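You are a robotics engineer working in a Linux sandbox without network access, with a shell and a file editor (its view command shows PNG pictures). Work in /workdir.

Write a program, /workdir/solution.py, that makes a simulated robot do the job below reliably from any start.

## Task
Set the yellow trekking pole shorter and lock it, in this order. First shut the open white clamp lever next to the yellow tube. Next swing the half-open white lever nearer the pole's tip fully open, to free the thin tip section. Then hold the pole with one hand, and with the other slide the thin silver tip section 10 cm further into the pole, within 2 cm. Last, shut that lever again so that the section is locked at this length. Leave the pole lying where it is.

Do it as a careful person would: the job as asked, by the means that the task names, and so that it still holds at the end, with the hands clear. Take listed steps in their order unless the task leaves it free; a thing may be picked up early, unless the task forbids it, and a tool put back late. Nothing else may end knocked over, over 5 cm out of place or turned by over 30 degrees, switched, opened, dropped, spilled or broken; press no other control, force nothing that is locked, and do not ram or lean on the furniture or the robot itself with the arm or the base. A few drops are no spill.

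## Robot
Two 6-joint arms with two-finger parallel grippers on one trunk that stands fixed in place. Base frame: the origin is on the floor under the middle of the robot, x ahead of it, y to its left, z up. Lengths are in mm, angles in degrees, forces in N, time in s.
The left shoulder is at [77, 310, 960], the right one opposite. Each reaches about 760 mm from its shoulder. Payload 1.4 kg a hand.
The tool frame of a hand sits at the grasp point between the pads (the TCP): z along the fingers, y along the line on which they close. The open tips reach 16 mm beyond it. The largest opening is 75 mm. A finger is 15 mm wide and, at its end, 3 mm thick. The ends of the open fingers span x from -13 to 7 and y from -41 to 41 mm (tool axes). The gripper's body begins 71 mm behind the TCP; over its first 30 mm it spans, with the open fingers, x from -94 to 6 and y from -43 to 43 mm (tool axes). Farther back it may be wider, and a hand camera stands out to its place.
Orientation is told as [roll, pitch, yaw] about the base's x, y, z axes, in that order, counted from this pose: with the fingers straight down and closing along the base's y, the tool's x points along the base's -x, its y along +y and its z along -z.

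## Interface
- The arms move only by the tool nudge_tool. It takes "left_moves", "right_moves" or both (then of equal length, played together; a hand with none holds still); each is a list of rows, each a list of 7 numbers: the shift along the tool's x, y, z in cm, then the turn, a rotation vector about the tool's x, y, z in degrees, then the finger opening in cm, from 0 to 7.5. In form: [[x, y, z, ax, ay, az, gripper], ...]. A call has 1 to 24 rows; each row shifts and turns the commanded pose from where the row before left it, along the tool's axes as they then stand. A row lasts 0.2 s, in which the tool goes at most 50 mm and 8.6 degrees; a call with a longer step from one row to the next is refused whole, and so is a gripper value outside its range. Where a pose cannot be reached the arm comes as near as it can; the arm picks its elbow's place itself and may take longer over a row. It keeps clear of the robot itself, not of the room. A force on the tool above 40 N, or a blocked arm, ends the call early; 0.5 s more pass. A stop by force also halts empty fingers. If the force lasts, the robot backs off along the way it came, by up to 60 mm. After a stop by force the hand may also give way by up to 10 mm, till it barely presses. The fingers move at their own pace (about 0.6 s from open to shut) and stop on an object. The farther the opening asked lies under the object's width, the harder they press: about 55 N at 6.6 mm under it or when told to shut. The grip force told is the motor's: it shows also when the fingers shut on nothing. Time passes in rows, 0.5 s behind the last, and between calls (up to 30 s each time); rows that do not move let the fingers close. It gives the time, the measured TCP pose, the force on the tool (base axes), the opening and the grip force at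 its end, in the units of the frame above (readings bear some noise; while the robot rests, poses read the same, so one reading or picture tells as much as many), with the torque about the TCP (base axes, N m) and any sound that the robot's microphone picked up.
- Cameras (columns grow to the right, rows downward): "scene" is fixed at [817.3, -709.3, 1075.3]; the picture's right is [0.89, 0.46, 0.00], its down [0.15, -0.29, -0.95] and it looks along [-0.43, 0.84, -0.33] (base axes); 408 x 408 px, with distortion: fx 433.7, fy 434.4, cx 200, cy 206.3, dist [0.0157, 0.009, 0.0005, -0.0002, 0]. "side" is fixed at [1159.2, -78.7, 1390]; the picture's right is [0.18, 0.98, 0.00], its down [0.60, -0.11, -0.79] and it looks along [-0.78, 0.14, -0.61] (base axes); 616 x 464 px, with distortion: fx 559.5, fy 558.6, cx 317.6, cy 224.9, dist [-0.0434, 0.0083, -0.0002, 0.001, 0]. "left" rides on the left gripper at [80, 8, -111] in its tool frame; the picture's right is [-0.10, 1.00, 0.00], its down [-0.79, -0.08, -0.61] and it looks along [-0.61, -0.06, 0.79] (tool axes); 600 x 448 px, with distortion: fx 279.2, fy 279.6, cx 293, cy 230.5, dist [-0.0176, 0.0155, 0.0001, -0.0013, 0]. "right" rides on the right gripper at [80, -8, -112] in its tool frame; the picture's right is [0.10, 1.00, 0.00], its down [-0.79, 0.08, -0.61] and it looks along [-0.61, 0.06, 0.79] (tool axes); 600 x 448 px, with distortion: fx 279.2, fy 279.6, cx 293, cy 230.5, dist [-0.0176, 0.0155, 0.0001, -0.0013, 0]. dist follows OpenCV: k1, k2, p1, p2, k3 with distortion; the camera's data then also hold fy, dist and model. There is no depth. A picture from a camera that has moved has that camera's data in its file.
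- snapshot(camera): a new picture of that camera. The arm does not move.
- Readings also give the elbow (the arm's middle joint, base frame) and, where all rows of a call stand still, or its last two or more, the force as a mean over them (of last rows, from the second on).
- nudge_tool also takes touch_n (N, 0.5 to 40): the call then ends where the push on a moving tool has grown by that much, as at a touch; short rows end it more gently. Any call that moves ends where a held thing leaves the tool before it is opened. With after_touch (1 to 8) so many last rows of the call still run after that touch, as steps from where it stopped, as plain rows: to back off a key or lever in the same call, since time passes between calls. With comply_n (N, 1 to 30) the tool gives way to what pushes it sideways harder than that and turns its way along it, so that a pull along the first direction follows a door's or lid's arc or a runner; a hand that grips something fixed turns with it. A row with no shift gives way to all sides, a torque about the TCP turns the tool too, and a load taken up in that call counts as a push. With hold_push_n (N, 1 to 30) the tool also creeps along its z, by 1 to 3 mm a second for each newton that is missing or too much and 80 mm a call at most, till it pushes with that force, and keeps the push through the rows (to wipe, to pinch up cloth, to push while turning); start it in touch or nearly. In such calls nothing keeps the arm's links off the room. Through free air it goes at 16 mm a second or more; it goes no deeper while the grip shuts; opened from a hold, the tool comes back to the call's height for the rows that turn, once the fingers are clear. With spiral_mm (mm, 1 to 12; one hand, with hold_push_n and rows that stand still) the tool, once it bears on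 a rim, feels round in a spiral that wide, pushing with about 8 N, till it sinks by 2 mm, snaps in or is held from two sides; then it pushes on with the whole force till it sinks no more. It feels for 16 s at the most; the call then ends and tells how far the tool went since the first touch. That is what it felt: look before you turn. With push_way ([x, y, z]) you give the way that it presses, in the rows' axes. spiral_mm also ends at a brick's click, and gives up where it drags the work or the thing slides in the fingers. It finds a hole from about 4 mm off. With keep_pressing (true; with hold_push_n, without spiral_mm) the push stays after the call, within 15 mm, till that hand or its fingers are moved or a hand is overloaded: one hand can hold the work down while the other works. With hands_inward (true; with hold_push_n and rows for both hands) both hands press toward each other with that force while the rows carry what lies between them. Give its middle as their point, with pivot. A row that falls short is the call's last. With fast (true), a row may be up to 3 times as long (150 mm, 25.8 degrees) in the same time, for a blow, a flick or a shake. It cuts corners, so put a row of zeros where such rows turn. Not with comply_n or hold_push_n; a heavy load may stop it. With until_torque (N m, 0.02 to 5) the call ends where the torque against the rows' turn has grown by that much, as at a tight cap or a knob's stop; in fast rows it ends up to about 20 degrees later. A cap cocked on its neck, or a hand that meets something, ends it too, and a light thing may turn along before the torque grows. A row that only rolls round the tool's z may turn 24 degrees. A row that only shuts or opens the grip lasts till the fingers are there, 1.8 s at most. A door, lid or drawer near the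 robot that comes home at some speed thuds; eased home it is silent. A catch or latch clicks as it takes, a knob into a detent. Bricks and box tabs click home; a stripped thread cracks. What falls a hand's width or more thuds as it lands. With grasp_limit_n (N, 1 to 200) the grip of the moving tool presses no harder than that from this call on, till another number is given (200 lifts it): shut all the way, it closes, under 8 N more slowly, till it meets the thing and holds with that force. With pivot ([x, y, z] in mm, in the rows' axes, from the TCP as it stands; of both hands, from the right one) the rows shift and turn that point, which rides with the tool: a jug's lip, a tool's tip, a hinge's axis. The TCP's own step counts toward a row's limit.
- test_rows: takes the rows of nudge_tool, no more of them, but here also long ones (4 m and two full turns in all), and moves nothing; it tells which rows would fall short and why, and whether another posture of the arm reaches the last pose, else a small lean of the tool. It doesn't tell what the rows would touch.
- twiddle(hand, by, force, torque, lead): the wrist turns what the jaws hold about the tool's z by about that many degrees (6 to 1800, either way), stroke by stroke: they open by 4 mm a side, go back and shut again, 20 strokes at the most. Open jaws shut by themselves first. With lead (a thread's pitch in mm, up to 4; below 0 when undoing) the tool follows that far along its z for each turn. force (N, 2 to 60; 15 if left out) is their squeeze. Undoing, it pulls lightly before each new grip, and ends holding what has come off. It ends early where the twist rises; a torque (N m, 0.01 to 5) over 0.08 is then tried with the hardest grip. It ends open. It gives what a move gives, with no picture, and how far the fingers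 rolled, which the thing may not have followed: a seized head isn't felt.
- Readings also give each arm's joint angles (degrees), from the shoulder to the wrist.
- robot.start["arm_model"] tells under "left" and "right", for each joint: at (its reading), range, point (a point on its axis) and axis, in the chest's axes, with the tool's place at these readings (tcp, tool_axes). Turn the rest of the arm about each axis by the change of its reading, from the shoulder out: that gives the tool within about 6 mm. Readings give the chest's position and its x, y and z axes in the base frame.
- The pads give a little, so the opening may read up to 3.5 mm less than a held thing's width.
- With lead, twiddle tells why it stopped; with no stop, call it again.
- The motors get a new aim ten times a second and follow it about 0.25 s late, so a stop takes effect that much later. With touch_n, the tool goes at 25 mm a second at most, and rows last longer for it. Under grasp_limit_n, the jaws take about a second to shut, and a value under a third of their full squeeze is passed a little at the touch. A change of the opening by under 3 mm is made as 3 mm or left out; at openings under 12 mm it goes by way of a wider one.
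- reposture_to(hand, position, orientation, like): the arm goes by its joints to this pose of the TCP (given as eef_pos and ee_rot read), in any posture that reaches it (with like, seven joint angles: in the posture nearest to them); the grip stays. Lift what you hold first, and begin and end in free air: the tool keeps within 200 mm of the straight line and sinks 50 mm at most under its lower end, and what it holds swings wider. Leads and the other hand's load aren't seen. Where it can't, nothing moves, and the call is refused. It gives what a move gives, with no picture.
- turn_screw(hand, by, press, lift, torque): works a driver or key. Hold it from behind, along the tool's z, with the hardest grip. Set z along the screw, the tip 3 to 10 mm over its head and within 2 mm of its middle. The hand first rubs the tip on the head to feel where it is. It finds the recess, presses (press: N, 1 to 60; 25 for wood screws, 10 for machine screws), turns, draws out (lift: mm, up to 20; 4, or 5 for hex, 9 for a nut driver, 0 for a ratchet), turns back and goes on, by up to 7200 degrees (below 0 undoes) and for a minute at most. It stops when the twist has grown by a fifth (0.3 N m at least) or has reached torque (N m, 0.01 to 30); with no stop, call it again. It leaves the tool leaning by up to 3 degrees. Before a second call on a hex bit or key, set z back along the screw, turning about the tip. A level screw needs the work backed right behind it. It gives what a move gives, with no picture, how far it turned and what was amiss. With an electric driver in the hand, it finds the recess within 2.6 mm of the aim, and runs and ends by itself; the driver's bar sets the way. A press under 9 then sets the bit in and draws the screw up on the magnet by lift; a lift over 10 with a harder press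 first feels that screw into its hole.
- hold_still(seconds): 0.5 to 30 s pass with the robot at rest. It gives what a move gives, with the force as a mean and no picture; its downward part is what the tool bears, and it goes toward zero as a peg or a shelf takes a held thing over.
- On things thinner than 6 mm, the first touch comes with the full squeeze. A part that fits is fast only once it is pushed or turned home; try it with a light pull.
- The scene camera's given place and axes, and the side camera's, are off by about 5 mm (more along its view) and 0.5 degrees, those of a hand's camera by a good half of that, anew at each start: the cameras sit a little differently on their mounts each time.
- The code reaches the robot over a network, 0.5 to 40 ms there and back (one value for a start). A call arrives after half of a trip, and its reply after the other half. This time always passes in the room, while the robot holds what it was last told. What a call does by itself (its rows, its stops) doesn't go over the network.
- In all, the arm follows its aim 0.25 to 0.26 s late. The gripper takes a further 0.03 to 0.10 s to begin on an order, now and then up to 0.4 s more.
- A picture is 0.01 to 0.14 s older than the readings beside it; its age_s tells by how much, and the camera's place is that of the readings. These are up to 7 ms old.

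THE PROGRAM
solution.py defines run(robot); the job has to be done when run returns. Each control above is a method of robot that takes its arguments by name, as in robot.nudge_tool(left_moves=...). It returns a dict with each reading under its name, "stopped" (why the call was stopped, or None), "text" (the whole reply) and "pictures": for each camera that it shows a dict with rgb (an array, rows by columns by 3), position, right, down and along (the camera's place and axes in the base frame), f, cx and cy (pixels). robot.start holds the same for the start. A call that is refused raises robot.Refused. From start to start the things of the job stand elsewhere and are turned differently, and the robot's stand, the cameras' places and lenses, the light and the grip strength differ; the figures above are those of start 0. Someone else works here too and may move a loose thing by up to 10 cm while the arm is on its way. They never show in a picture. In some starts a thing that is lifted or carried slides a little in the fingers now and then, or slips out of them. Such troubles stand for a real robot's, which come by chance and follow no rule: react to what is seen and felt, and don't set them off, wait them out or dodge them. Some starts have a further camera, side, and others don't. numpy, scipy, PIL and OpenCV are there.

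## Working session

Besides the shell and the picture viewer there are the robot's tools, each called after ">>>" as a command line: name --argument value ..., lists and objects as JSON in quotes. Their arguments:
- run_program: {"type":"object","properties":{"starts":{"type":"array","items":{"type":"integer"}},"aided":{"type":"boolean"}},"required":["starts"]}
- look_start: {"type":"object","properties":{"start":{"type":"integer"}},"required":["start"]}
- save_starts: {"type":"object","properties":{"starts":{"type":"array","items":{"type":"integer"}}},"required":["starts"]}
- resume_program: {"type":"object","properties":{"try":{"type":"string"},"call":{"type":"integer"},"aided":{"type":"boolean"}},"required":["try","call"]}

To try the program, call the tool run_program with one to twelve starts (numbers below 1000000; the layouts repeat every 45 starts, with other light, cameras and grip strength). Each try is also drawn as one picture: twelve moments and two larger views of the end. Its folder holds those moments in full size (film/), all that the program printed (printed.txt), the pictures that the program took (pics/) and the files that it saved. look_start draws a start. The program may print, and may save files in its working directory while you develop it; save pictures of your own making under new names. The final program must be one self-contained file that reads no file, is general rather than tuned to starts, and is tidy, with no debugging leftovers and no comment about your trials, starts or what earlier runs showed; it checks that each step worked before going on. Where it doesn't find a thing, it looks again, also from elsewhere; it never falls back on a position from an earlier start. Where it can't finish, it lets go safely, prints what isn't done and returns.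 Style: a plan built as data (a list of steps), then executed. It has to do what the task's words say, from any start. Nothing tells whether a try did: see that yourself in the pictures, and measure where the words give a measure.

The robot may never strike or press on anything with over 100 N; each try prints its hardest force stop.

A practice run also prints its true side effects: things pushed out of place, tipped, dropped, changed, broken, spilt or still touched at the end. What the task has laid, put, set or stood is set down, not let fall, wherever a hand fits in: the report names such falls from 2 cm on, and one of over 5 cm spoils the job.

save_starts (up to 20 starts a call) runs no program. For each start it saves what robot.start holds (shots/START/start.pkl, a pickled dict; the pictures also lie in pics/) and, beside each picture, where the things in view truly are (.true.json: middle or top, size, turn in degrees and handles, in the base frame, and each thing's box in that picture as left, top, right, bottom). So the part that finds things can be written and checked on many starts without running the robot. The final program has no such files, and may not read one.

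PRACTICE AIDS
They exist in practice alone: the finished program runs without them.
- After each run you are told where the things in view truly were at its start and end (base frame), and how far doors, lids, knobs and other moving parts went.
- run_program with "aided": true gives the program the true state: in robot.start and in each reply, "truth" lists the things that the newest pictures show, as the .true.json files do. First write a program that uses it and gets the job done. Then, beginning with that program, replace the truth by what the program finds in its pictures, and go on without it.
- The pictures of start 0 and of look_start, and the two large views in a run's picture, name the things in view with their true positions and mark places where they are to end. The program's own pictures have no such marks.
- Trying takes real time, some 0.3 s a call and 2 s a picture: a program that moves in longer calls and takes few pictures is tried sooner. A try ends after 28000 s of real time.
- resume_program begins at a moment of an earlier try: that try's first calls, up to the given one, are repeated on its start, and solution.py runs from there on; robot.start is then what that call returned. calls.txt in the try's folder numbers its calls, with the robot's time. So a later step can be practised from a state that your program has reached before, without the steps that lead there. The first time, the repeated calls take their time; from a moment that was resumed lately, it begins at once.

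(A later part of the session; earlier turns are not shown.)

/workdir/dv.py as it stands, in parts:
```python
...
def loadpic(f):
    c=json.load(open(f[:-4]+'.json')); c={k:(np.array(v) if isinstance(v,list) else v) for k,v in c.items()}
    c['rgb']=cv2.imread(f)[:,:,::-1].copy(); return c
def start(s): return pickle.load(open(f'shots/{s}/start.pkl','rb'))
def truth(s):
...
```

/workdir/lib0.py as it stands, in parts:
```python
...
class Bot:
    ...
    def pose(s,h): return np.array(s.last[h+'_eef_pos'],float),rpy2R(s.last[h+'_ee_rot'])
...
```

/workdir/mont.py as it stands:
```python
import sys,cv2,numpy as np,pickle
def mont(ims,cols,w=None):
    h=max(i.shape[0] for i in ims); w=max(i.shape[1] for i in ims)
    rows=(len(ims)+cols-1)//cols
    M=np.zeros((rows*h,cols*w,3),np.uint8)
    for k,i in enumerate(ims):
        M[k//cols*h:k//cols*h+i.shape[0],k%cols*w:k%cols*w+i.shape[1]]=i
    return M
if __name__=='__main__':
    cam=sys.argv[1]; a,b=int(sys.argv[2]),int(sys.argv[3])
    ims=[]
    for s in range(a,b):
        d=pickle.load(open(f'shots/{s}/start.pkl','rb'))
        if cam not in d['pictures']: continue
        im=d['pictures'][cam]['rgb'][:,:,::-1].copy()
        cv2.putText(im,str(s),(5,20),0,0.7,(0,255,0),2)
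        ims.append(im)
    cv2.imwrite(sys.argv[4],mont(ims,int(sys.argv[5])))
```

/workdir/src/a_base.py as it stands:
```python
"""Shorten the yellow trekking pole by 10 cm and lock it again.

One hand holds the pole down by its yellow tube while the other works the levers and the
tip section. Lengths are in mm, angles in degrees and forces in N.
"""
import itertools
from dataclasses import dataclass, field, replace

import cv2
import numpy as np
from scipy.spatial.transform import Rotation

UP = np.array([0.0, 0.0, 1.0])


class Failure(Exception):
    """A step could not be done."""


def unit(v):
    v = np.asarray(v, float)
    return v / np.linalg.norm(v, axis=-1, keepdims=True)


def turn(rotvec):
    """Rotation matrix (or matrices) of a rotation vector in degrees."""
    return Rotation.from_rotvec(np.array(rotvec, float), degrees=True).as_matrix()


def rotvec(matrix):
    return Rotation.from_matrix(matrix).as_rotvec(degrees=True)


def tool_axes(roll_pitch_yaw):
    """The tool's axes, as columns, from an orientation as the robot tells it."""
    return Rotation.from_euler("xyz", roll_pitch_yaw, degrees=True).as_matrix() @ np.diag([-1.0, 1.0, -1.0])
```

View /workdir/start0/pics/000_side.png

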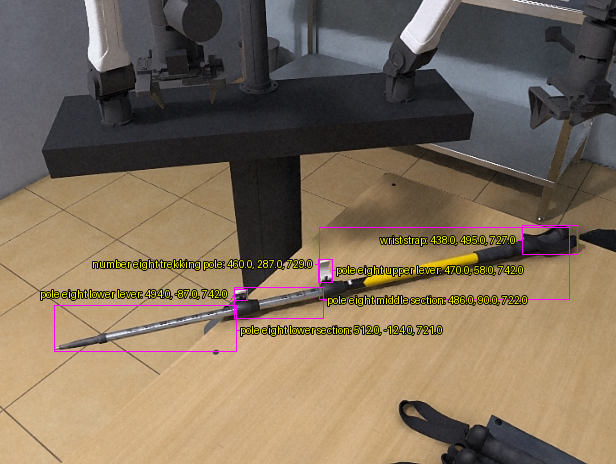

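View /workdir/start0/pics/000_scene.png

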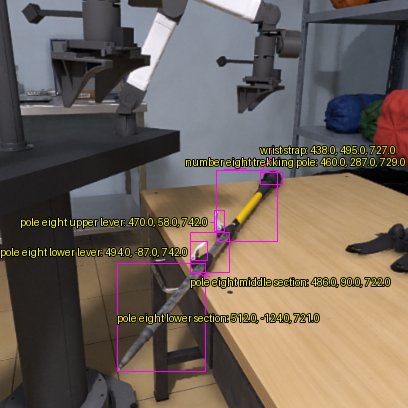

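```bash
cd /workdir && cat mm.py && cat runs/009_start10/printed.txt | cut -c1-250 && python mm.py v/m1.png 3 1 runs/009_start10/pics/{002_left,010_left,012_right,017_right,023_right,044_right}.png; ls runs/010_start1/pics runs/010_start3/pics | grep png | tr '\n' ' '
```

```text
import sys,cv2,glob
from mont import mont
import os
out=sys.argv[1]; cols=int(sys.argv[2]); sc=float(sys.argv[3])
ims=[]
for f in sys.argv[4:]:
    im=cv2.imread(f); im=cv2.resize(im,None,fx=sc,fy=sc,interpolation=cv2.INTER_CUBIC if sc>1 else cv2.INTER_AREA)
    cv2.putText(im,os.path.basename(f)[:-4],(5,20),0,0.6,(0,255,0),2); ims.append(im)
cv2.imwrite(out,mont(ims,cols))
 left pos [446.2 238.6 806.2] err [-1.9  1.   4.2] rerr [-0.   0.3 -0. ] F [-5.8, 1.3, 0.9] gap 40.0 0.0 J [2.7, 37.0, 0.0, 96.4, 46.9, 90.0, 79.3]
 left pos [450.2 237.3 730.2] err [ 2.1 -0.3  6.2] rerr [-0.1 -0.7 -0.1] F [-1.7, 2.2, 2.9] gap 40.0 0.1 J [2.9, 46.7, 0.0, 99.6, 33.1, 90.0, 79.3]
 left pos [448.5 237.3 729.1] err [ 0.4 -0.3  5.1] rerr [-0.  -0.6 -0.7] F [1.4, 1.5, 2.1] gap 17.6 51.4 J [2.8, 46.7, 0.0, 99.9, 32.8, 90.0, 78.8]
 left pos [448.8 238.2 728.1] err [ 0.7  0.6 26.1] rerr [-0.3 -0.3 -1. ] F [-6.2, 1.2, 15.3] gap 17.6 50.7 J [2.6, 47.2, 0.0, 99.3, 33.2, 89.7, 78.3]
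hover tip [  0.3 -49.6 105.4] F [ 7.8 -4.9 -0.8] lever 110.0 piv [ -0. -16.  12.] 100.0 []
(-50, 33) tip [ 11.6 -49.5  40.7] F [-0.7 -0.1  0.9] lever 110.0 piv [  0. -17.  12.] 99.9 []
(-25, 33) tip [ 12.4 -29.1  37.6] F [ 3.3 -4.3  2.3] lever 101.3 piv [  0. -17.  12.] 99.9 []
(-10, 33) tip [ 12.6 -12.1  36.1] F [ 4.6 -5.2  1.4] lever 63.7 piv [  0. -17.  12.] 99.9 []
(0, 28) tip [12.3 -2.5 32.9] F [ 4.2 -4.6  1.2] lever 45.5 piv [  0. -17.  12.] 99.9 []
(2, 20) tip [11.9 -0.2 30. ] F [ 7.1 -6.5  2.6] lever 39.1 piv [  0. -17.  12.] 99.9 []
(2, 10) tip [11.8  2.  26. ] F [ 1.7 -1.8  4.9] lever 30.1 piv [  0. -17.  12.] 99.9 []
(2, 0) tip [11.2  3.6 22.4] F [ 3.7 -2.   7.5] lever 20.5 piv [  0. -17.  12.] 99.9 []
(2, -10) tip [10.9  4.5 18.9] F [ 4.6 -3.  10.5] lever 10.4 piv [  0. -17.  12.] 99.9 []
(2, -20) tip [ 9.2  5.6 15.5] F [ 0.2  0.8 10.7] lever -0.0 piv [  0. -17.  12.] 99.9 []
(2, -30) tip [ 8.9  5.5 14.9] F [ 7.  -5.  17.5] lever -0.0 piv [  0. -17.  12.] 99.9 []
(2, -45) tip [ 8.9  5.8 14.4] F [ 8.2 -3.3 22.6] lever -0.0 piv [  0. -17.  12.] 99.9 []
(2, -60) tip [ 9.   5.9 14. ] F [ 6.7 -3.1 27.3] lever -0.0 piv [  0. -17.  12.] 99.9 []
(2, 10) tip [ 9.3  6.2 16.8] F [-4.3  3.6  2.9] lever -0.0 piv [  0. -17.  12.] 99.9 []
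(2, 60) tip [16.6 -1.5 51.6] F [ 0.9 -0.4 -2.9] lever -0.0 piv [  0. -17.  12.] 99.9 []
 left pos [449.8 237.  727.9] err [ 1.7 -0.6 25.9] rerr [-0.6 -0.5 -1.3] F [-4.6, 1.8, 13.4] gap 17.6 51.1 J [2.6, 47.3, 0.0, 99.1, 33.1, 89.4, 77.9]
000_left.png 000_right.png 000_scene.png 000_side.png 003_right.png 005_right.png 011_left.png 013_left.png 018_left.png 020_left.png 000_left.png 000_right.png 000_scene.png 000_side.png 003_right.png 005_right.png 011_left.png 013_left.png 018_left.png 020_left.png 025_left.png 027_left.png 
```

View /workdir/v/m1.png

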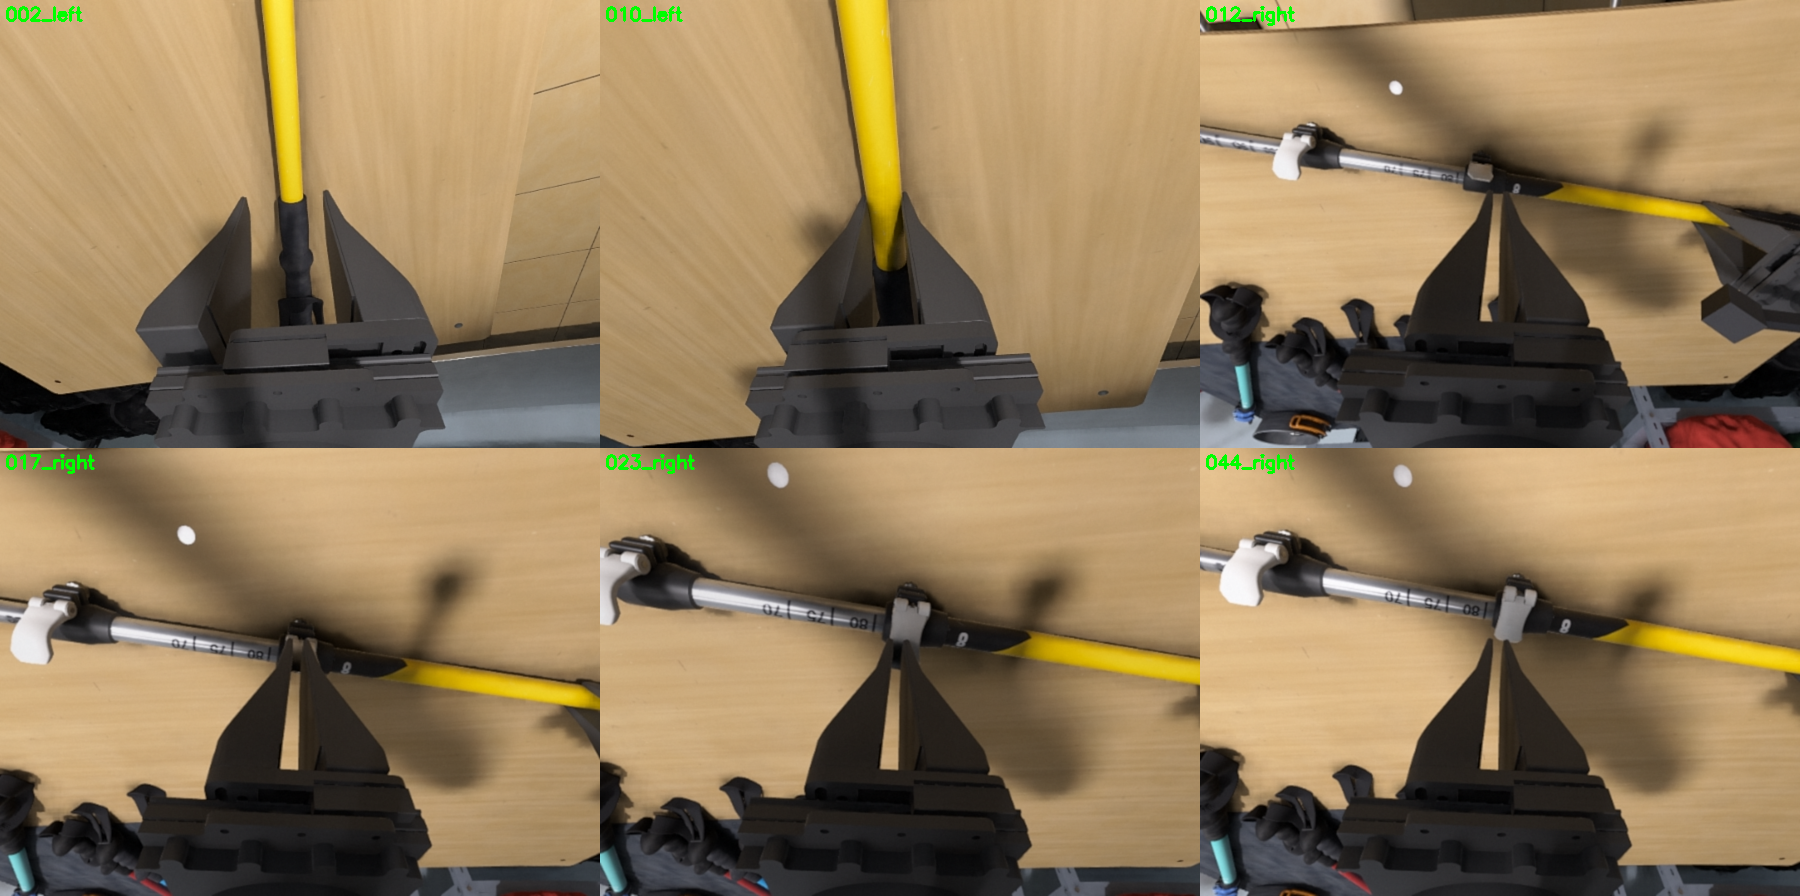

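```bash
cd /workdir && python -c "
from dv import *
d=start(0); print(d['arm_model']['left']['range'], d['arm_model']['right']['range'])
for t in json.load(open('shots/0/pics/000_side.true.json'))['things']: print({k:v for k,v in t.items()})
P=[]
for s in range(45):
    d=start(s); P.append(list(d['left_eef_pos'])+list(d['right_eef_pos'])+list(d['left_ee_rot'])+list(d['chest position']))
P=np.array(P); print(P.min(0),P.max(0))
"; cat e6.py | head -60; python mm.py v/m1.png 3 1 runs/010_start3/pics/{003_right,011_left,013_left,018_left,020_left,025_left}.png
```

```text
[[-148.0, 173.0], [-88.0, 118.0], [0.0, 0.0], [2.0, 175.0], [-88.0, 88.0], [2.0, 178.0], [-118.0, 118.0]] [[-148.0, 173.0], [-88.0, 118.0], [0.0, 0.0], [2.0, 175.0], [-88.0, 88.0], [2.0, 178.0], [-118.0, 118.0]]
{'name': 'pole eight upper lever', 'centre': [470.0, 58.0, 742.0], 'handles': [[464.0, 57.0, 764.0]], 'moves': 'turns', 'axis': [0.12, -0.99, 0.0], 'pivot': [473.0, 59.0, 734.0], 'now': 110.0, 'shut_open': [0.0, 110.0], 'box': [318, 259, 332, 282]}
{'name': 'pole eight lower lever', 'centre': [494.0, -87.0, 742.0], 'handles': [[507.0, -86.0, 760.0]], 'moves': 'turns', 'axis': [0.12, -0.99, 0.0], 'pivot': [490.0, -87.0, 734.0], 'now': 60.0, 'shut_open': [0.0, 110.0], 'box': [234, 289, 247, 300]}
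{'name': 'number eight trekking pole', 'centre': [460.0, 287.0, 729.0], 'size': [481.0, 39.0, 44.0], 'yaw': -83.0, 'tilt': 0, 'foot_top_z': [706.0, 752.0], 'box': [319, 227, 569, 299]}
{'name': 'pole eight lower section', 'centre': [512.0, -124.0, 721.0], 'handles': [[536.0, -333.0, 720.0]], 'moves': 'slides', 'axis': [0.12, -0.99, 0.0], 'now': 200.0, 'shut_open': [0.0, 330.0], 'box': [54, 305, 236, 351]}
{'name': 'wrist strap', 'centre': [438.0, 495.0, 727.0], 'corners': [[452.0, 538.0, 729.0], [415.0, 534.0, 727.0], [433.0, 446.0, 738.0], [456.0, 456.0, 737.0]], 'top_z': 742.0, 'box': [522, 225, 577, 254]}
{'name': 'pole eight upper thumb nut', 'centre': [473.0, 59.0, 712.0], 'handles': [[473.0, 59.0, 712.0]], 'moves': 'turns', 'axis': [0.0, 0.0, 1.0], 'pivot': [473.0, 59.0, 722.0], 'now': 360.0, 'shut_open': [0.0, 540.0]}
{'name': 'pole eight middle section', 'centre': [486.0, 90.0, 722.0], 'handles': [[505.0, -67.0, 721.0]], 'moves': 'slides', 'axis': [0.12, -0.99, 0.0], 'now': 100.0, 'shut_open': [0.0, 340.0], 'box': [234, 287, 323, 318]}
[ 2.284e+02 -5.120e+01  9.084e+02  2.388e+02 -4.916e+02  9.032e+02
 -7.000e-01 -6.000e-01 -6.000e-01 -2.000e-01 -2.000e-01  9.597e+02] [3.8490e+02 5.0730e+02 1.0280e+03 3.7930e+02 4.6900e+01 1.0222e+03
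 1.0000e+00 1.0000e+00 3.0000e-01 2.0000e-01 2.0000e-01 9.6030e+02]
def run(robot):
    st=robot.start; h='right'; A=Arm(st['arm_model'][h],np.array(st['chest position']),np.array(st['chest axes']))
    rep=st
    meas=lambda: A.inverse(np.array(rep[h+'_eef_pos']),tool_axes(rep[h+'_ee_rot']))
    qc=meas(); np.set_printoptions(suppress=True,linewidth=200)
    def send(q,n,hold=0):
        nonlocal qc,rep
        p,R,_,_=A.forward(np.linspace(qc,q,n+1)); rows=[]
        for k in range(n): rows.append([*(R[k].T@(p[k+1]-p[k])/10),*rotvec(R[k].T@R[k+1]),0.0])
        rows+=[[0]*7]*hold
        rep=robot.nudge_tool(right_moves=[[float(x) for x in r] for r in rows]); qc=q
        if rep['stopped']: print(rep['stopped'])
    P=np.array([520.,-200,800]); R=tool_axes([0,-20,0])
    q0=A.inverse(P,R); send(q0,12); print('arr',(qc-meas()).round(2))
    send(q0,1); print('wait',(qc-meas()).round(2))
    for k in [0.5,1,1.5,2,3,2.5,2,1.5,1,0,-2,-6,0]:
        send(q0+k,1 if abs(k)<4 else 3); print(k,'pos',(meas()-q0).round(2),'lead',(qc-meas()).round(2))
    P=np.array([520.,-200,721]); q0=A.inverse(P,R); send(q0,6)
    for F in (0,5,10,15,20,25,0):
        send(q0+A.deflection(q0,np.array([0,0,-F])),3,2); q=meas()
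        p,Rm,pts,sh=A.forward(q); J=np.r_[np.cross(sh,p-pts).T/1000,sh.T]
        tau=-J.T@np.r_[rep[h+'_force'],rep[h+'_wrist_torque']]
        print(F,(p+16*Rm[:,2]).round(1),rep[h+'_force'],'lead',(qc-q).round(2),'tau',tau.round(2),'k',(tau/np.radians(qc-q))[1:4].round(0))
    send(A.inverse(P+[0,0,80],R),5)
```

View /workdir/v/m1.png

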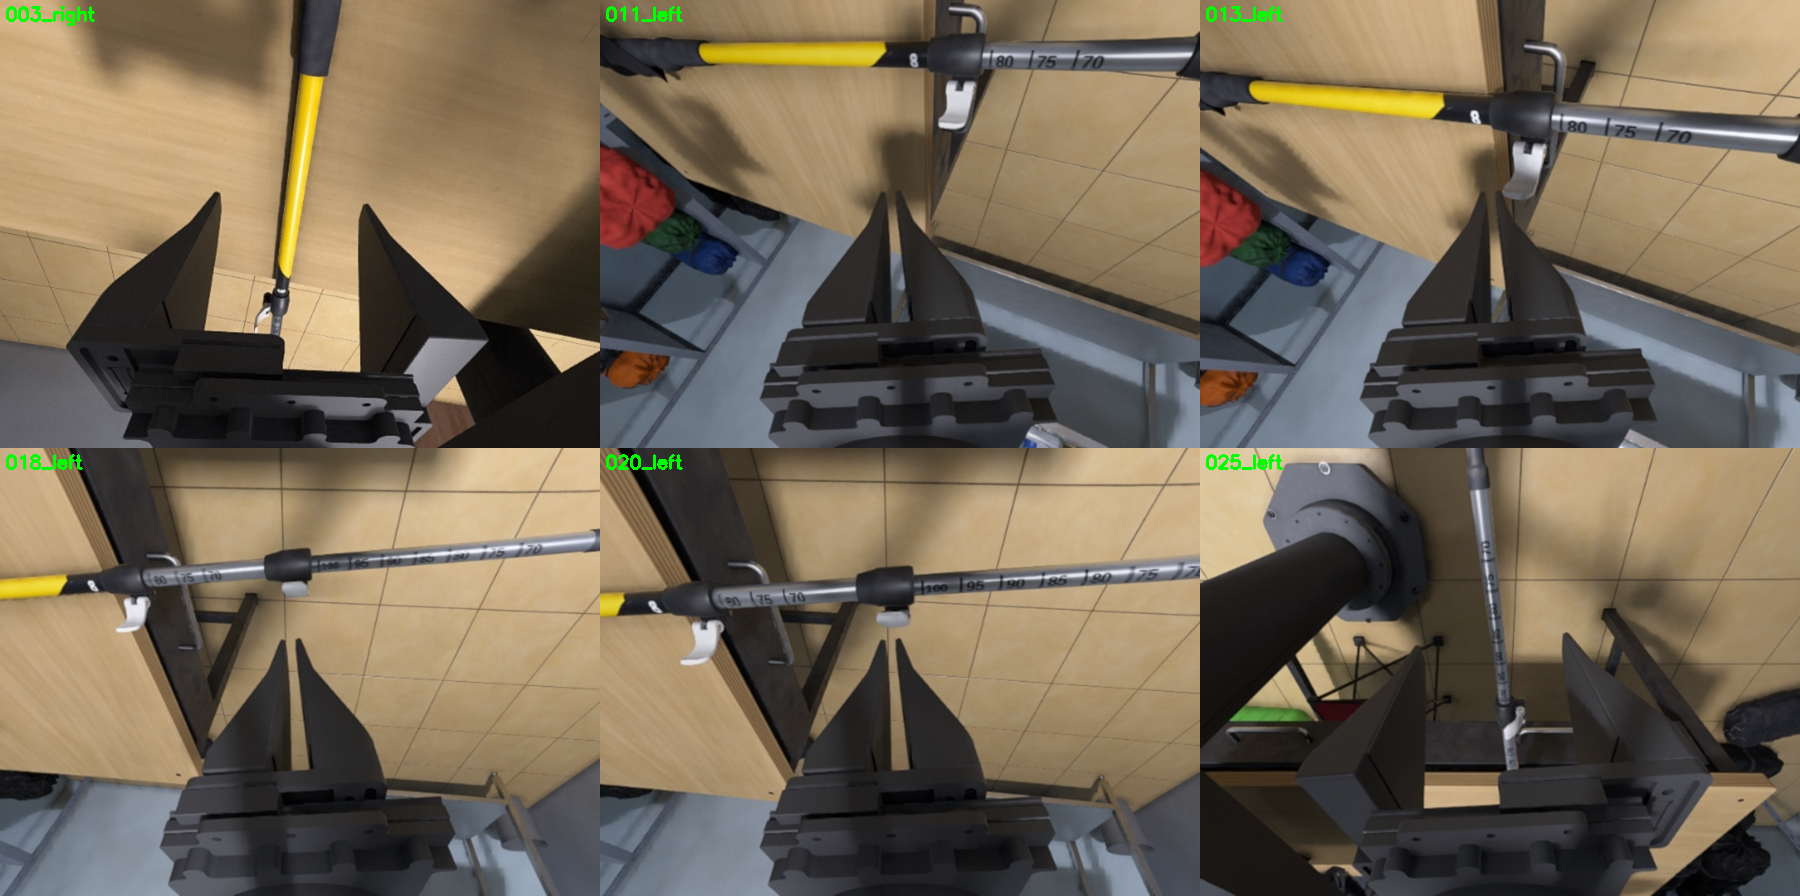

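```bash
cd /workdir && cat > src/b_pole.py <<'EOF'

# ---------------------------------------------------------------- the pole
# Pole coordinates: t runs along the axis from the upper lever towards the tip, s sideways
# (the way the levers shut) and h upwards.

YELLOW, GREY, BLACK, DARK = range(4)        # the channels of View.features
YELLOW_TUBE = (-278.0, -72.0)
UPPER, LOWER = 0, 1
LEVER_PLACES = (0.0, 147.0)
LEVER_OPEN = 110.0
PIVOT = np.array([-17.3, 12.0])
BLADE = np.array([[0, 0, 4.3], [6, 2.6, 2.2], [12, 4.0, 1.8], [18, 4.2, 1.7], [24, 2.6, 1.6], [31, -1.6, 1.4]])
BLADE_WIDTH = 19.0                          # BLADE: s and h from the pivot when shut, and half the thickness
MOUTH = 160.0                               # where the tip section leaves the lower clamp
TIP_LENGTH = 77.0                           # from the end of the bare tube to the point
PARTS = [                                   # look, from t, to t, radius there and there, whether the outline is sharp
    (BLACK, -465, -315, 15.0, 14.0, False),
    (BLACK, -315, -278, 12.0, 11.5, True),
    (YELLOW, -278, -88, 9.0, 9.0, True),
    (BLACK, -60, -27, 9.0, 9.0, True),
    (BLACK, -27, -10, 10.5, 13.0, True),
    (GREY, 13, 123, 8.0, 8.0, True),
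    (BLACK, 123, 137, 9.5, 12.0, True),
]
FERRULE = [(0, 14, 8.0, 8.0), (14, 70, 7.0, 4.0)]
RINGS = [                                   # channel, t, its side, radius before and after, clear run, weight
    (YELLOW, -278.0, 1, 11.5, 9.0, 30, 3.0),
    (YELLOW, -72.0, -1, 9.0, 9.0, 30, 0.1),
    (DARK, 13.0, -1, 12.0, 8.0, 20, 3.0),
    (DARK, 123.0, 1, 8.0, 9.5, 14, 3.0),
    (DARK, MOUTH, -1, 11.0, 7.0, 20, 2.0),
]


@dataclass
class Edges:
    """Points on outlines and colour borders, in pole coordinates."""
    points: np.ndarray
    inward: np.ndarray                      # towards the side where the channel is high
    channel: np.ndarray
    depth: np.ndarray                       # how far both sides keep their look
    sharpness: np.ndarray                   # how exactly the place is known
    sliding: np.ndarray                     # 1 where the point moves with the tip section

    def where(self, chosen):
        return Edges(*(values[chosen] for values in vars(self).values()))


def blade_points(angle):
    """The lever's middle line (s, h) at this angle."""
    c, s = np.cos(np.radians(angle)), np.sin(np.radians(angle))
    return PIVOT + BLADE[:, :2] @ np.array([[c, s], [-s, c]])


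def bent(points, changes):
    """Points after changes (dt, ds, dh, yaw, pitch) of the pole's pose, in its old coordinates."""
    spin = turn(np.stack([0 * changes[..., 3], -changes[..., 4], changes[..., 3]], -1))
    return points @ np.swapaxes(spin, -1, -2) + changes[..., None, :3]


@dataclass(frozen=True)
class Pole:
    """Where the pole is believed to lie and how it is set."""
    origin: np.ndarray
    axis: np.ndarray
    doubt: np.ndarray                       # covariance of dt, ds, dh, yaw and pitch
    silver: float = 200.0                   # length of the tip section's bare tube
    levers: tuple = (LEVER_OPEN, LEVER_OPEN / 2)
    roll: float = 0.0

    @cached_property
    def frame(self):
        side = unit(np.cross(UP, self.axis))
        return turn(self.roll * self.axis) @ np.column_stack([self.axis, side, np.cross(self.axis, side)])

    def world(self, points):
        return self.origin + np.asarray(points, float) @ self.frame.T

    def local(self, points):
        return (points - self.origin) @ self.frame

    def changed(self, change, doubt):
        origin, ahead = self.world(bent(np.array([[0.0, 0, 0], [1, 0, 0]]), change))
        return replace(self, origin=origin, axis=ahead - origin, doubt=doubt)

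    def loosened(self, centre, degrees, shift):
        """The same pole, less sure by a turn about the centre and a shift (one size, or along t, s and h)."""
        effect = np.zeros((5, 6))
        effect[:3, :3] = np.diag(np.broadcast_to(shift, 3))
        effect[:3, 3:] = np.cross(np.diag(np.radians(np.broadcast_to(degrees, 3))), -self.local(centre)).T
        effect[3, 5], effect[4, 4] = np.broadcast_to(degrees, 3)[[2, 1]] * (1, -1)
        return replace(self, doubt=self.doubt + effect @ effect.T)

    def edges(self, eye, spacing):
        """The edges that are seen from the eye, clear of the levers and their lugs."""
        eye = self.local(eye)
        along, front = np.eye(3)[0], unit(eye * (0, 1, 1))
        across = np.cross(along, front)
        end = MOUTH + self.silver
        parts = PARTS + [(GREY, MOUTH, end, 7.0, 7.0, True)]
        parts += [(GREY, end + t0, end + t1, r0, r1, False) for t0, t1, r0, r1 in FERRULE]
        rows = []
        for channel, t0, t1, r0, r1, sharp in parts:
            for t in np.arange(t0 + spacing / 2, t1, spacing):
                r = np.interp(t, (t0, t1), (r0, r1))
                rows += [[*(t * along + side * r * across), *(-side * across), channel, r, sharp, t > end] for side in (-1, 1)]
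        for channel, t, side, before, after, run, sharpness in RINGS + [(DARK, end, 1, 7.0, 8.0, 14, 0.0)]:
            r = before if eye[0] < t else after
            for u in np.linspace(-0.6, 0.6, 5) * min(before, after):
                point = t * along + u * across + np.sqrt(r * r - u * u) * front
                rows.append([*point, *(side * along), channel, run, sharpness, t == end])
        rows = np.array(rows)
        balls = np.array([[t, *point, 10.0] for t, angle in zip(LEVER_PLACES, self.levers)
                          for point in [(PIVOT[0], 0.0), *blade_points(angle)[::2], blade_points(angle)[-1]]])
        passing = np.linalg.norm(np.cross(balls[:, :3] - eye, unit(rows[:, :3] - eye)[:, None]), axis=-1)
        rows = rows[(passing > balls[:, 3]).all(1)]
        return Edges(rows[:, :3], rows[:, 3:6], rows[:, 6].astype(int), *rows[:, 7:].T)

EOF
cat > src/c_view.py <<'EOF'

# ---------------------------------------------------------------- pictures

OUTLINE_BIAS = np.array([0.0, 0.5, 0.3])    # px by which yellow, grey and black tubes look thinner at each side
OUTLINE_DOUBT = np.array([0.4, 1.5, 0.7])


class View:
    """A picture with its camera model and the colour features that tell the pole's parts."""

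    def __init__(self, picture):
        self.eye = np.array(picture["position"], float)
        u, _, vt = np.linalg.svd(np.array([picture[k] for k in ("right", "down", "along")], float))
        self.axes = u @ vt
        self.focal = np.array([picture["f"], picture.get("fy", picture["f"])])
        self.centre = np.array([picture["cx"], picture["cy"]])
        self.dist = np.array(picture.get("dist", np.zeros(5)), float)
        r, g, b = cv2.split(cv2.GaussianBlur(picture["rgb"].astype(np.float32), (0, 0), 0.7))
        yellow = np.clip((np.minimum(r, g) - b - np.abs(r - g)) / (r + g + b + 40), 0, None) / 0.16
        grey = np.clip((b - r) / (r + b + 20), -0.4, 0.05) / 0.2
        dark = -np.log((r + g + b) / 3 + 12)
        self.features = np.stack([yellow, grey, 0.6 * dark + 0.4 * grey, dark / 0.7])
        self.clear = np.ones(r.shape, np.uint8)

    def project(self, points):
        local = (points - self.eye) @ self.axes.T
        depth = np.maximum(local[..., 2], 1.0)
        x, y = np.clip(local[..., 0] / depth, -2, 2), np.clip(local[..., 1] / depth, -2, 2)
        k1, k2, p1, p2, k3 = self.dist
        rr = x * x + y * y
        capped = np.minimum(rr, 2.5)
        gain = 1 + capped * (k1 + capped * (k2 + capped * k3))
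        lensed = np.stack([x * gain + 2 * p1 * x * y + p2 * (rr + 2 * x * x),
                           y * gain + p1 * (rr + 2 * y * y) + 2 * p2 * x * y], -1)
        return lensed * self.focal + self.centre

    def rays(self, pixels):
        matrix = np.array([[self.focal[0], 0, self.centre[0]], [0, self.focal[1], self.centre[1]], [0, 0, 1]])
        flat = cv2.undistortPoints(np.array(pixels, float).reshape(-1, 1, 2), matrix, self.dist)[:, 0]
        return unit(np.column_stack([flat, np.ones(len(flat))]) @ self.axes)

    def hide(self, points, margin):
        """Leave out the part of the picture that a convex body covers."""
        hull = cv2.convexHull(np.round(self.project(points)).astype(np.int32))
        cv2.fillConvexPoly(self.clear, hull, 0)
        cv2.polylines(self.clear, [hull], True, 0, 2 * margin + 1)

    def sample(self, channel, pixels):
        """Interpolated feature values; NaN where the picture does not show them."""
        rows, columns = self.clear.shape
        x, y = pixels[..., 0], pixels[..., 1]
        inside = (x >= 0) & (x < columns - 1) & (y >= 0) & (y < rows - 1)
        i, j = np.clip(y, 0, rows - 2).astype(int), np.clip(x, 0, columns - 2).astype(int)
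        u, v, f = x - j, y - i, self.features
        value = ((f[channel, i, j] * (1 - u) + f[channel, i, j + 1] * u) * (1 - v)
                 + (f[channel, i + 1, j] * (1 - u) + f[channel, i + 1, j + 1] * u) * v)
        return np.where(inside & (self.clear[i, j] > 0), value, np.nan)

    def match(self, pole, edges, changes, width):
        """How well the edges part light from dark and colour from colour, for each change of the pole's pose."""
        step = edges.inward * (width * edges.depth)[:, None]
        inner, outer = (self.sample(edges.channel, self.project(pole.world(bent(edges.points + k * step, changes)))) for k in (1, -1))
        contrast = np.nan_to_num(np.clip(inner - outer, -0.5, 1) - 0.25)
        return contrast @ np.where(edges.inward[:, 0] != 0, 3.0, np.where(edges.channel == YELLOW, 1.5, 1.0))

    def edge_offsets(self, channel, pixels, ways, reach):
        """Seek each edge across itself: how far along its way it lies and how strong it is (NaN if hidden)."""
        steps = np.arange(-reach - 1.5, reach + 1.6, 0.5)
        profile = self.sample(channel[:, None], pixels[:, None] + steps[:, None] * ways[:, None])
        rise = profile[:, 4:] - profile[:, :-4]
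        seen = np.isfinite(rise).all(1)
        rise, steps = np.nan_to_num(rise), steps[2:-2]
        best = 1 + np.argmax(rise[:, 1:-1] * np.exp(-0.5 * (steps[1:-1] / reach) ** 2), 1)
        low, peak, high = (rise[np.arange(len(best)), best + k] for k in (-1, 0, 1))
        offset = steps[best] + 0.5 * np.clip(0.5 * (low - high) / np.minimum(low - 2 * peak + high, -1e-6), -1, 1)
        return offset, np.where(seen, np.clip(peak / 0.35, 0, 1), np.nan)


@dataclass
class Fit:
    pole: Pole
    match: float
    share: float                            # of the edges in view that were found
    yellow: float                           # how many edge points of the yellow tube were found


def search_pole(view, pole, samples):
    """The change of pose, within the pole's doubt, under which it best matches the picture."""
    rng = np.random.default_rng(0)
    edges = pole.edges(view.eye, 12.0)
    information = np.linalg.inv(pole.doubt)
    elite = np.zeros((1, 5))
    changes = rng.multivariate_normal(elite[0], 1.5 * pole.doubt, samples)
    for width in (0.9, 0.9, 0.9, 0.7, 0.5, 0.35, 0.25):
        changes = np.vstack([elite, changes])
        match = view.match(pole, edges, changes, width) - 0.7 * np.einsum("ni,ij,nj->n", changes, information, changes)
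        elite = changes[np.argsort(-match)[:20]]
        spread = 0.5 * np.cov(elite.T) + 0.002 * pole.doubt
        scatter = rng.multivariate_normal(np.zeros(5), spread, samples // 3)
        scatter[::3, 0] += rng.normal(0, np.sqrt(pole.doubt[0, 0]), len(scatter[::3]))
        changes = elite[rng.integers(0, 10, len(scatter))] + scatter
    return elite[0]


def fit_pole(view, pole, samples=1200):
    """Fit the pole's edges to the picture's, with its present doubt as the prior."""
    prior = block_diag(np.linalg.inv(pole.doubt), np.diag(OUTLINE_DOUBT ** -2))
    mean = np.r_[np.zeros(5), OUTLINE_BIAS]
    state = np.r_[search_pole(view, pole, samples), OUTLINE_BIAS]
    edges = pole.changed(state[:5], pole.doubt).edges(view.eye, 5.0)
    edges = edges.where(edges.sharpness > 0)
    outline = (edges.channel[:, None] == np.arange(3)) & (edges.inward[:, :1] == 0)
    for reach in (5, 4, 3, 2.5, 2, 2):
        nudged = view.project(pole.world(bent(edges.points, state[:5] + np.vstack([np.zeros(5), 0.05 * np.eye(5)]))))
        ways = unit(view.project(pole.world(bent(edges.points + 0.5 * edges.inward, state[:5]))) - nudged[0] + 1e-9)
        jacobian = np.hstack([((nudged[1:] - nudged[0]) * ways).sum(-1).T / 0.05, outline])
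        offset, strength = view.edge_offsets(edges.channel, nudged[0] + (outline @ state[5:])[:, None] * ways, ways, reach)
        step = np.zeros(8)
        for _ in range(4):
            miss = offset - jacobian @ step
            weight = 0.25 * np.nan_to_num(strength) * edges.sharpness / (1 + (miss / (0.4 * reach)) ** 2) ** 2
            information = prior + jacobian.T @ (weight[:, None] * jacobian)
            step = np.linalg.solve(information, jacobian.T @ (weight * offset) + prior @ (mean - state))
        state = state + step
    found = np.nan_to_num(strength) * (np.abs(miss) < 1.5)
    fitted = pole.changed(state[:5], np.linalg.inv(information)[:5, :5])
    match = view.match(fitted, fitted.edges(view.eye, 12.0), np.zeros(5), 0.6)
    return Fit(fitted, match, found.sum() / max(np.isfinite(strength).sum(), 40), found[edges.channel == YELLOW].sum())


def pole_guesses(view, tilt):
    """Level poles that would explain the long yellow patches of a picture, the likeliest first."""
    guesses = []
    for level in (0.75, 1.1):
        _, labels, stats, _ = cv2.connectedComponentsWithStats((view.features[YELLOW] * view.clear > level).astype(np.uint8))
        for label in [k for k in 1 + np.argsort(-stats[1:, cv2.CC_STAT_AREA])[:8] if stats[k, cv2.CC_STAT_AREA] > 40]:
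            pixels = np.argwhere(labels == label)[:, ::-1].astype(float)
            middle = pixels.mean(0)
            _, spread, ways = np.linalg.svd(pixels - middle, full_matrices=False)
            rays = view.rays(middle + np.percentile((pixels - middle) @ ways[0], (1, 99))[:, None] * ways[0])
            if spread[0] < 2 * spread[1] or rays[:, 2].max() > -0.05:
                continue
            drops = rays / -rays[:, 2:]
            drops *= np.diff(YELLOW_TUBE) / np.linalg.norm(drops[1] - drops[0])
            for share, order, end in itertools.product((1.0, 0.87, 0.75, 0.62, 0.5, 0.38), (1, -1), (0, 1)):
                ends = view.eye + share * drops[::order]
                axis = unit(ends[1] - ends[0])
                pole = Pole(ends[end] - YELLOW_TUBE[end] * axis, axis, np.zeros((5, 5)))
                if 500 < pole.origin[2] < 900 and np.hypot(*pole.origin[:2]) < 1000:
                    sight = np.r_[0.07 * (ends[end] - view.eye) @ pole.frame, 0, 0]
                    guesses.append(replace(pole, doubt=np.outer(sight, sight)).loosened(ends.mean(0), (0, tilt, 3), (8, 4, 4)))
    return sorted(guesses, key=lambda pole: -view.match(pole, pole.edges(view.eye, 12.0), np.zeros(5), 0.9))


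def find_pole(view, tilt):
    """Fits of the likeliest guesses that point each way."""
    guesses = pole_guesses(view, tilt)
    ways = ([pole for pole in guesses if sign * pole.axis @ guesses[0].axis > 0][:2] for sign in (1, -1))
    return [fit_pole(view, pole, 600) for poles in ways for pole in poles]

EOF
python - <<'EOF'
s=open('/workdir/src/a_base.py').read()
s=s.replace("from dataclasses import dataclass, field, replace\n","from dataclasses import dataclass, replace\nfrom functools import cached_property\n").replace("from scipy.spatial","from scipy.linalg import block_diag\nfrom scipy.spatial")
open('/workdir/src/a_base.py','w').write(s)
EOF
cat > t3.py <<'EOF'
import sys,time
from dv import *
for f in ('a_base','b_pole','c_view'): exec(open(f'src/{f}.py').read())
for s in range(int(sys.argv[1]),int(sys.argv[2])):
    d=start(s); o,a=truth(s); T=Pole(o,a,None); out=f'{s:2d}'
    for cam in ('scene','side'):
        t=time.time(); v=View(d['pictures'][cam]); r=sorted(find_pole(v,0.7),key=lambda f:-f.match)
        if not r: out+=f' | {cam} none'; continue
        f=r[0]; p=f.pole; alt=max([g.match for g in r if g.pole.axis@p.axis<0],default=0)
        out+=f' | {f.match:3.0f}/{alt:3.0f} sh={f.share:.2f} y={f.yellow:2.0f} e={np.round(T.local(p.origin)).astype(int)} a={np.round(np.degrees(p.axis@T.frame[:,1:])).astype(int)}'
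    print(out)
EOF
export OMP_NUM_THREADS=1; time (python t3.py 0 23 > /tmp/a.txt & python t3.py 23 45 > /tmp/b.txt; wait); cat /tmp/a.txt /tmp/b.txt
```

```text
 0 | 123/ 50 sh=0.91 y=85 e=[-1 -6  5] a=[0 0] | 157/ 70 sh=0.94 y=82 e=[0 3 6] a=[0 0]
 1 |  99/ 83 sh=0.78 y=84 e=[-5  5 11] a=[1 0] | 112/ 60 sh=0.91 y=82 e=[3 9 4] a=[0 0]
 2 | 103/ 66 sh=0.92 y=71 e=[ 35 -18  24] a=[0 0] | 116/ 63 sh=0.94 y=83 e=[ 2 -9 15] a=[0 0]
 3 | 113/ 71 sh=0.88 y=78 e=[  3 -13  14] a=[-1  1] |  92/ 37 sh=0.91 y=83 e=[-12  -3   9] a=[-1  1]
 4 |  94/ 54 sh=0.95 y=81 e=[ 3 -7  8] a=[0 0] | 130/ 78 sh=0.89 y=83 e=[ 3 -3 -5] a=[0 0]
 5 |  93/ 63 sh=0.91 y=85 e=[ 3 -2 24] a=[-1  0] |  70/ 57 sh=0.80 y=67 e=[ 3 -6  4] a=[0 0]
 6 | 112/ 60 sh=0.85 y=84 e=[  4 -17  -3] a=[0 1] | 103/ 59 sh=0.85 y=84 e=[-10   4  -2] a=[-1  1]
 7 |  89/ 37 sh=0.89 y=66 e=[11 -9 14] a=[1 0] | 107/ 77 sh=0.97 y=84 e=[ 4  5 12] a=[0 0]
 8 |  88/ 67 sh=0.92 y=67 e=[11 -5  0] a=[0 0] | 128/ 46 sh=0.96 y=80 e=[ 7  3 10] a=[0 0]
 9 |  88/ 77 sh=0.60 y=83 e=[3 2 1] a=[0 1] | 114/ 75 sh=0.80 y=82 e=[-11  44 -42] a=[0 0]
10 | 134/ 65 sh=0.94 y=81 e=[  6 -14  -1] a=[0 0] | 151/ 64 sh=0.98 y=82 e=[ 1  6 13] a=[0 0]
11 | 152/ 58 sh=0.97 y=81 e=[ 5  2 -3] a=[0 0] | 162/ 62 sh=0.97 y=82 e=[-1 -1 -1] a=[0 0]
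12 | 119/ 57 sh=0.94 y=83 e=[ -2 -10   9] a=[0 0] | 151/ 52 sh=0.92 y=75 e=[3 3 3] a=[-1  0]
13 | 139/ 40 sh=0.93 y=81 e=[26 23  8] a=[0 0] | 111/ 71 sh=0.97 y=85 e=[ 7 -4 -4] a=[0 0]
14 | 131/ 48 sh=0.96 y=80 e=[-4 -2  8] a=[0 0] | 150/ 61 sh=0.97 y=81 e=[2 9 9] a=[1 0]
15 | 143/ 67 sh=0.96 y=81 e=[12 13 12] a=[0 0] | 151/ 52 sh=0.97 y=81 e=[3 4 1] a=[0 0]
16 | 108/ 56 sh=0.92 y=85 e=[2 2 6] a=[1 0] | 107/ 61 sh=0.93 y=85 e=[ -5 -10   8] a=[1 0]
17 |  91/ 70 sh=0.72 y=84 e=[-9  5  1] a=[0 1] | 131/ 60 sh=0.96 y=83 e=[-3  2  1] a=[0 0]
18 | 138/ 59 sh=0.95 y=81 e=[3 8 8] a=[0 0] | 152/ 61 sh=0.97 y=82 e=[-9 -2  2] a=[0 0]
19 | 143/ 71 sh=0.97 y=81 e=[ 5 14 -3] a=[0 0] | 148/ 59 sh=0.98 y=82 e=[ 6  6 11] a=[0 0]
20 | 104/ 68 sh=0.90 y=81 e=[ 30 -19  25] a=[0 0] | 111/ 85 sh=0.80 y=84 e=[-5 -4 -1] a=[0 0]
21 | 140/ 72 sh=0.97 y=82 e=[4 1 9] a=[0 0] | 136/ 67 sh=0.95 y=80 e=[ 5 -7  1] a=[0 0]
22 |  84/ 52 sh=0.91 y=74 e=[  3 -19  12] a=[0 0] | 110/ 56 sh=0.91 y=83 e=[ 1 -3  0] a=[0 0]
23 |  93/ 71 sh=0.95 y=80 e=[ 6  2 10] a=[0 0] | 135/ 78 sh=0.97 y=84 e=[-5 -1 -4] a=[0 0]
24 | 111/ 78 sh=0.89 y=84 e=[ 13 -24  13] a=[-1  0] | 115/ 68 sh=0.96 y=83 e=[5 1 8] a=[0 0]
25 |  89/ 56 sh=0.87 y=81 e=[2 3 1] a=[0 0] |  96/ 63 sh=0.87 y=82 e=[3 2 3] a=[0 1]
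26 | 114/ 63 sh=0.77 y=81 e=[-1  0  9] a=[0 0] | 117/ 73 sh=0.92 y=79 e=[-3  3  8] a=[0 0]
27 |  94/ 63 sh=0.81 y=69 e=[ 1 -4 -7] a=[1 0] | 103/ 70 sh=0.83 y=84 e=[ 1 -2  2] a=[0 0]
28 | 109/ 26 sh=0.84 y=77 e=[-5  8 10] a=[0 0] | 129/ 64 sh=0.87 y=81 e=[-8 -6  3] a=[0 0]
29 | 126/ 53 sh=0.86 y=81 e=[-5  0  9] a=[0 0] | 118/ 85 sh=0.97 y=80 e=[-8 -6 12] a=[0 0]
30 | 148/ 66 sh=0.96 y=81 e=[2 2 4] a=[0 0] | 155/ 61 sh=0.98 y=82 e=[ 3  1 -3] a=[0 0]
31 | 152/ 68 sh=0.97 y=81 e=[ 9 11  2] a=[0 0] | 126/ 59 sh=0.95 y=80 e=[ 2 -1  0] a=[0 0]
32 | 116/ 91 sh=0.96 y=85 e=[-4  3  1] a=[0 0] |  99/ 67 sh=0.81 y=80 e=[-2 -1 -6] a=[0 0]
33 | 122/ 58 sh=0.97 y=83 e=[10 -1 12] a=[-1  0] | 109/ 70 sh=0.99 y=83 e=[-5 -8  5] a=[0 0]
34 |  91/ 57 sh=0.91 y=77 e=[ -4 -12   4] a=[0 0] | 130/ 61 sh=0.97 y=82 e=[-6  5  5] a=[0 0]
35 | 102/ 83 sh=0.80 y=82 e=[-13  -7   6] a=[0 0] |  99/ 49 sh=0.85 y=83 e=[-3 -2 -4] a=[0 0]
36 | 102/ 79 sh=0.94 y=85 e=[  0 -12   2] a=[1 0] | 105/ 56 sh=0.86 y=83 e=[-2  3  2] a=[0 0]
37 | 144/ 71 sh=0.96 y=81 e=[-10   2   1] a=[0 0] | 108/ 58 sh=0.96 y=80 e=[-5  4  4] a=[0 0]
38 | 112/ 66 sh=0.94 y=79 e=[ -2  -6 -11] a=[0 0] | 122/ 64 sh=0.86 y=81 e=[9 1 6] a=[0 0]
39 | 110/ 55 sh=0.81 y=69 e=[  6 -11   9] a=[0 0] |  97/ 71 sh=0.92 y=83 e=[-3  0  4] a=[0 0]
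40 | 115/ 64 sh=0.79 y=81 e=[ 0  2 -2] a=[2 0] | 117/ 44 sh=0.88 y=81 e=[11 14 21] a=[0 0]
41 | 123/ 51 sh=0.91 y=81 e=[-6 -9  1] a=[-1  0] | 144/ 48 sh=0.95 y=82 e=[-1 -7  2] a=[0 0]
42 | 119/ 66 sh=0.95 y=84 e=[ 17 -19  18] a=[-1  0] | 122/ 83 sh=0.95 y=83 e=[1 8 3] a=[0 0]
43 | 131/ 57 sh=0.90 y=81 e=[-3  1  1] a=[1 1] |  98/ 84 sh=0.97 y=81 e=[ 2 -1  1] a=[0 1]
44 | 113/ 56 sh=0.92 y=85 e=[ 46 -21  20] a=[-2  0] | 135/ 75 sh=0.96 y=81 e=[ 5 -2 11] a=[0 0]
real	0m27.120s
user	0m49.740s
sys	0m0.941s
```

```bash
cd /workdir && cat >> src/c_view.py <<'EOF'

def measure_lever(view, pole, lever):
    """The lever's angle and the pole's roll under which the white blade best matches the picture, and how well it does."""
    t = LEVER_PLACES[lever]
    middle = view.project(pole.world([t, -8, 20]))
    scale = np.linalg.norm(view.project(pole.world([t, -8, 20]) + view.axes[0]) - middle)
    half = int(48 * scale)
    corner = np.round(middle) - half
    grid = corner + np.indices((2 * half, 2 * half)).T
    white = 0.8 * view.sample(GREY, grid) - 0.7 * view.sample(DARK, grid)
    if np.isfinite(white).mean() < 0.3:
        return pole.levers[lever], pole.roll, 0.0
    clamp = view.sample(DARK, view.project(pole.world([[t - k, s, 8] for k in range(14, 24, 2) for s in (-4, 0, 4)])))
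    white = np.nan_to_num(np.clip(white + 0.7 * np.nanmedian(np.r_[clamp, -5.5]) - 0.25, 0, 0.8) / 0.8, nan=0.3).astype(np.float32)
    ring = np.array([[np.cos(k), np.sin(k)] for k in np.arange(8) * np.pi / 4])
    slack = max(1, round(1.2 * scale))

    def match(angle, roll):
        section = blade_points(angle)[:, None] + BLADE[:, None, 2:] * ring
        sides = [np.insert(section, 0, t + side * BLADE_WIDTH / 2, -1) for side in (-1, 1)]
        pixels = view.project(replace(pole, roll=roll).world(np.concatenate(sides, 1))) - corner
        mask = np.zeros(white.shape, np.uint8)
        for pair in zip(pixels, pixels[1:]):
            cv2.fillConvexPoly(mask, cv2.convexHull(np.round(16 * np.vstack(pair)).astype(np.int32)), 1, shift=4)
        mask = mask[slack:-slack, slack:-slack].astype(np.float32)
        rim = mask - cv2.GaussianBlur(mask, (0, 0), 2.2 * scale)
        full = (rim * mask).sum() + 1e-6
        found = cv2.matchTemplate(white, rim, cv2.TM_CCORR).max()
        return (found - 0.3 * full) / scale ** 2 - (roll / 4) ** 2, found / full

    angle = max(range(0, 111, 10), key=lambda angle: match(angle, pole.roll))
    options = itertools.product(np.clip(angle + np.arange(-15, 16, 5), 0, LEVER_OPEN), pole.roll + np.arange(-9, 10, 3))
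    angle, roll = max(set(options), key=lambda option: match(*option))
    return angle, roll, match(angle, roll)[1]

EOF
cat > t4.py <<'EOF'
import sys,time
from dv import *
for f in ('a_base','b_pole','c_view'): exec(open(f'src/{f}.py').read())
def draw(c,v,p,sc=2):
    im=cv2.resize(c['rgb'][:,:,::-1],None,fx=sc,fy=sc,interpolation=cv2.INTER_CUBIC)
    e=p.edges(v.eye,5.0)
    for q in v.project(p.world(e.points)): cv2.circle(im,tuple(np.round(q*sc+(sc-1)/2).astype(int)),1,(0,0,255),-1)
    for t,a in zip(LEVER_PLACES,p.levers):
        for side in (-1,1):
            q=v.project(p.world(np.insert(blade_points(a),0,t+side*BLADE_WIDTH/2,-1)))
            cv2.polylines(im,[np.round(q*sc+(sc-1)/2).astype(np.int32)],False,(0,200,0),1)
    return im
if __name__=='__main__':
  ims=[]
  for run,s in [('009_start10',10),('010_start3',3),('010_start1',1)]:
    o,a=truth(s)
    for f in sorted(glob.glob(f'runs/{run}/pics/*.png')):
        n=os.path.basename(f)[:-4]
        if n.startswith('000'): continue
        c=loadpic(f); v=View(c); t0=time.time()
        T=Pole(o,a,np.zeros((5,5))); P=T.loosened(v.eye+[0,0,-100],3.5,15)
        r=fit_pole(v,P); p=r.pole; L=[]
        for k in (0,1):
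            L.append(measure_lever(v,p,k))
        p=replace(p,levers=(L[0][0],L[1][0]))
        print(run[4:],n,f'{r.match:.0f} {r.share:.2f}',T.local(p.origin).round(1),np.degrees(p.axis@T.frame[:,1:]).round(1),np.sqrt(np.diag(p.doubt)).round(1),[f'{x:.0f}/{y:.0f}/{z:.2f}' for x,y,z in L],f'{time.time()-t0:.1f}s')
        cv2.imwrite(f'v/f_{run[4:]}_{n}.png',draw(c,v,p))
EOF
python t4.py
```

```text
<string>:171: RuntimeWarning: Mean of empty slice.
numpy/_core/_methods.py:144: RuntimeWarning: invalid value encountered in scalar divide
  ret = ret.dtype.type(ret / rcount)
Traceback (most recent call last):
  File "/workdir/t4.py", line 24, in <module>
    L.append(measure_lever(v,p,k))
             ~~~~~~~~~~~~~^^^^^^^
  File "<string>", line 191, in measure_lever
  File "<string>", line 191, in <lambda>
  File "<string>", line 186, in match
cv2.error: OpenCV(4.12.0) /io/opencv/modules/imgproc/src/smooth.dispatch.cpp:618: error: (-215:Assertion failed) !_src.empty() in function 'GaussianBlur'
```

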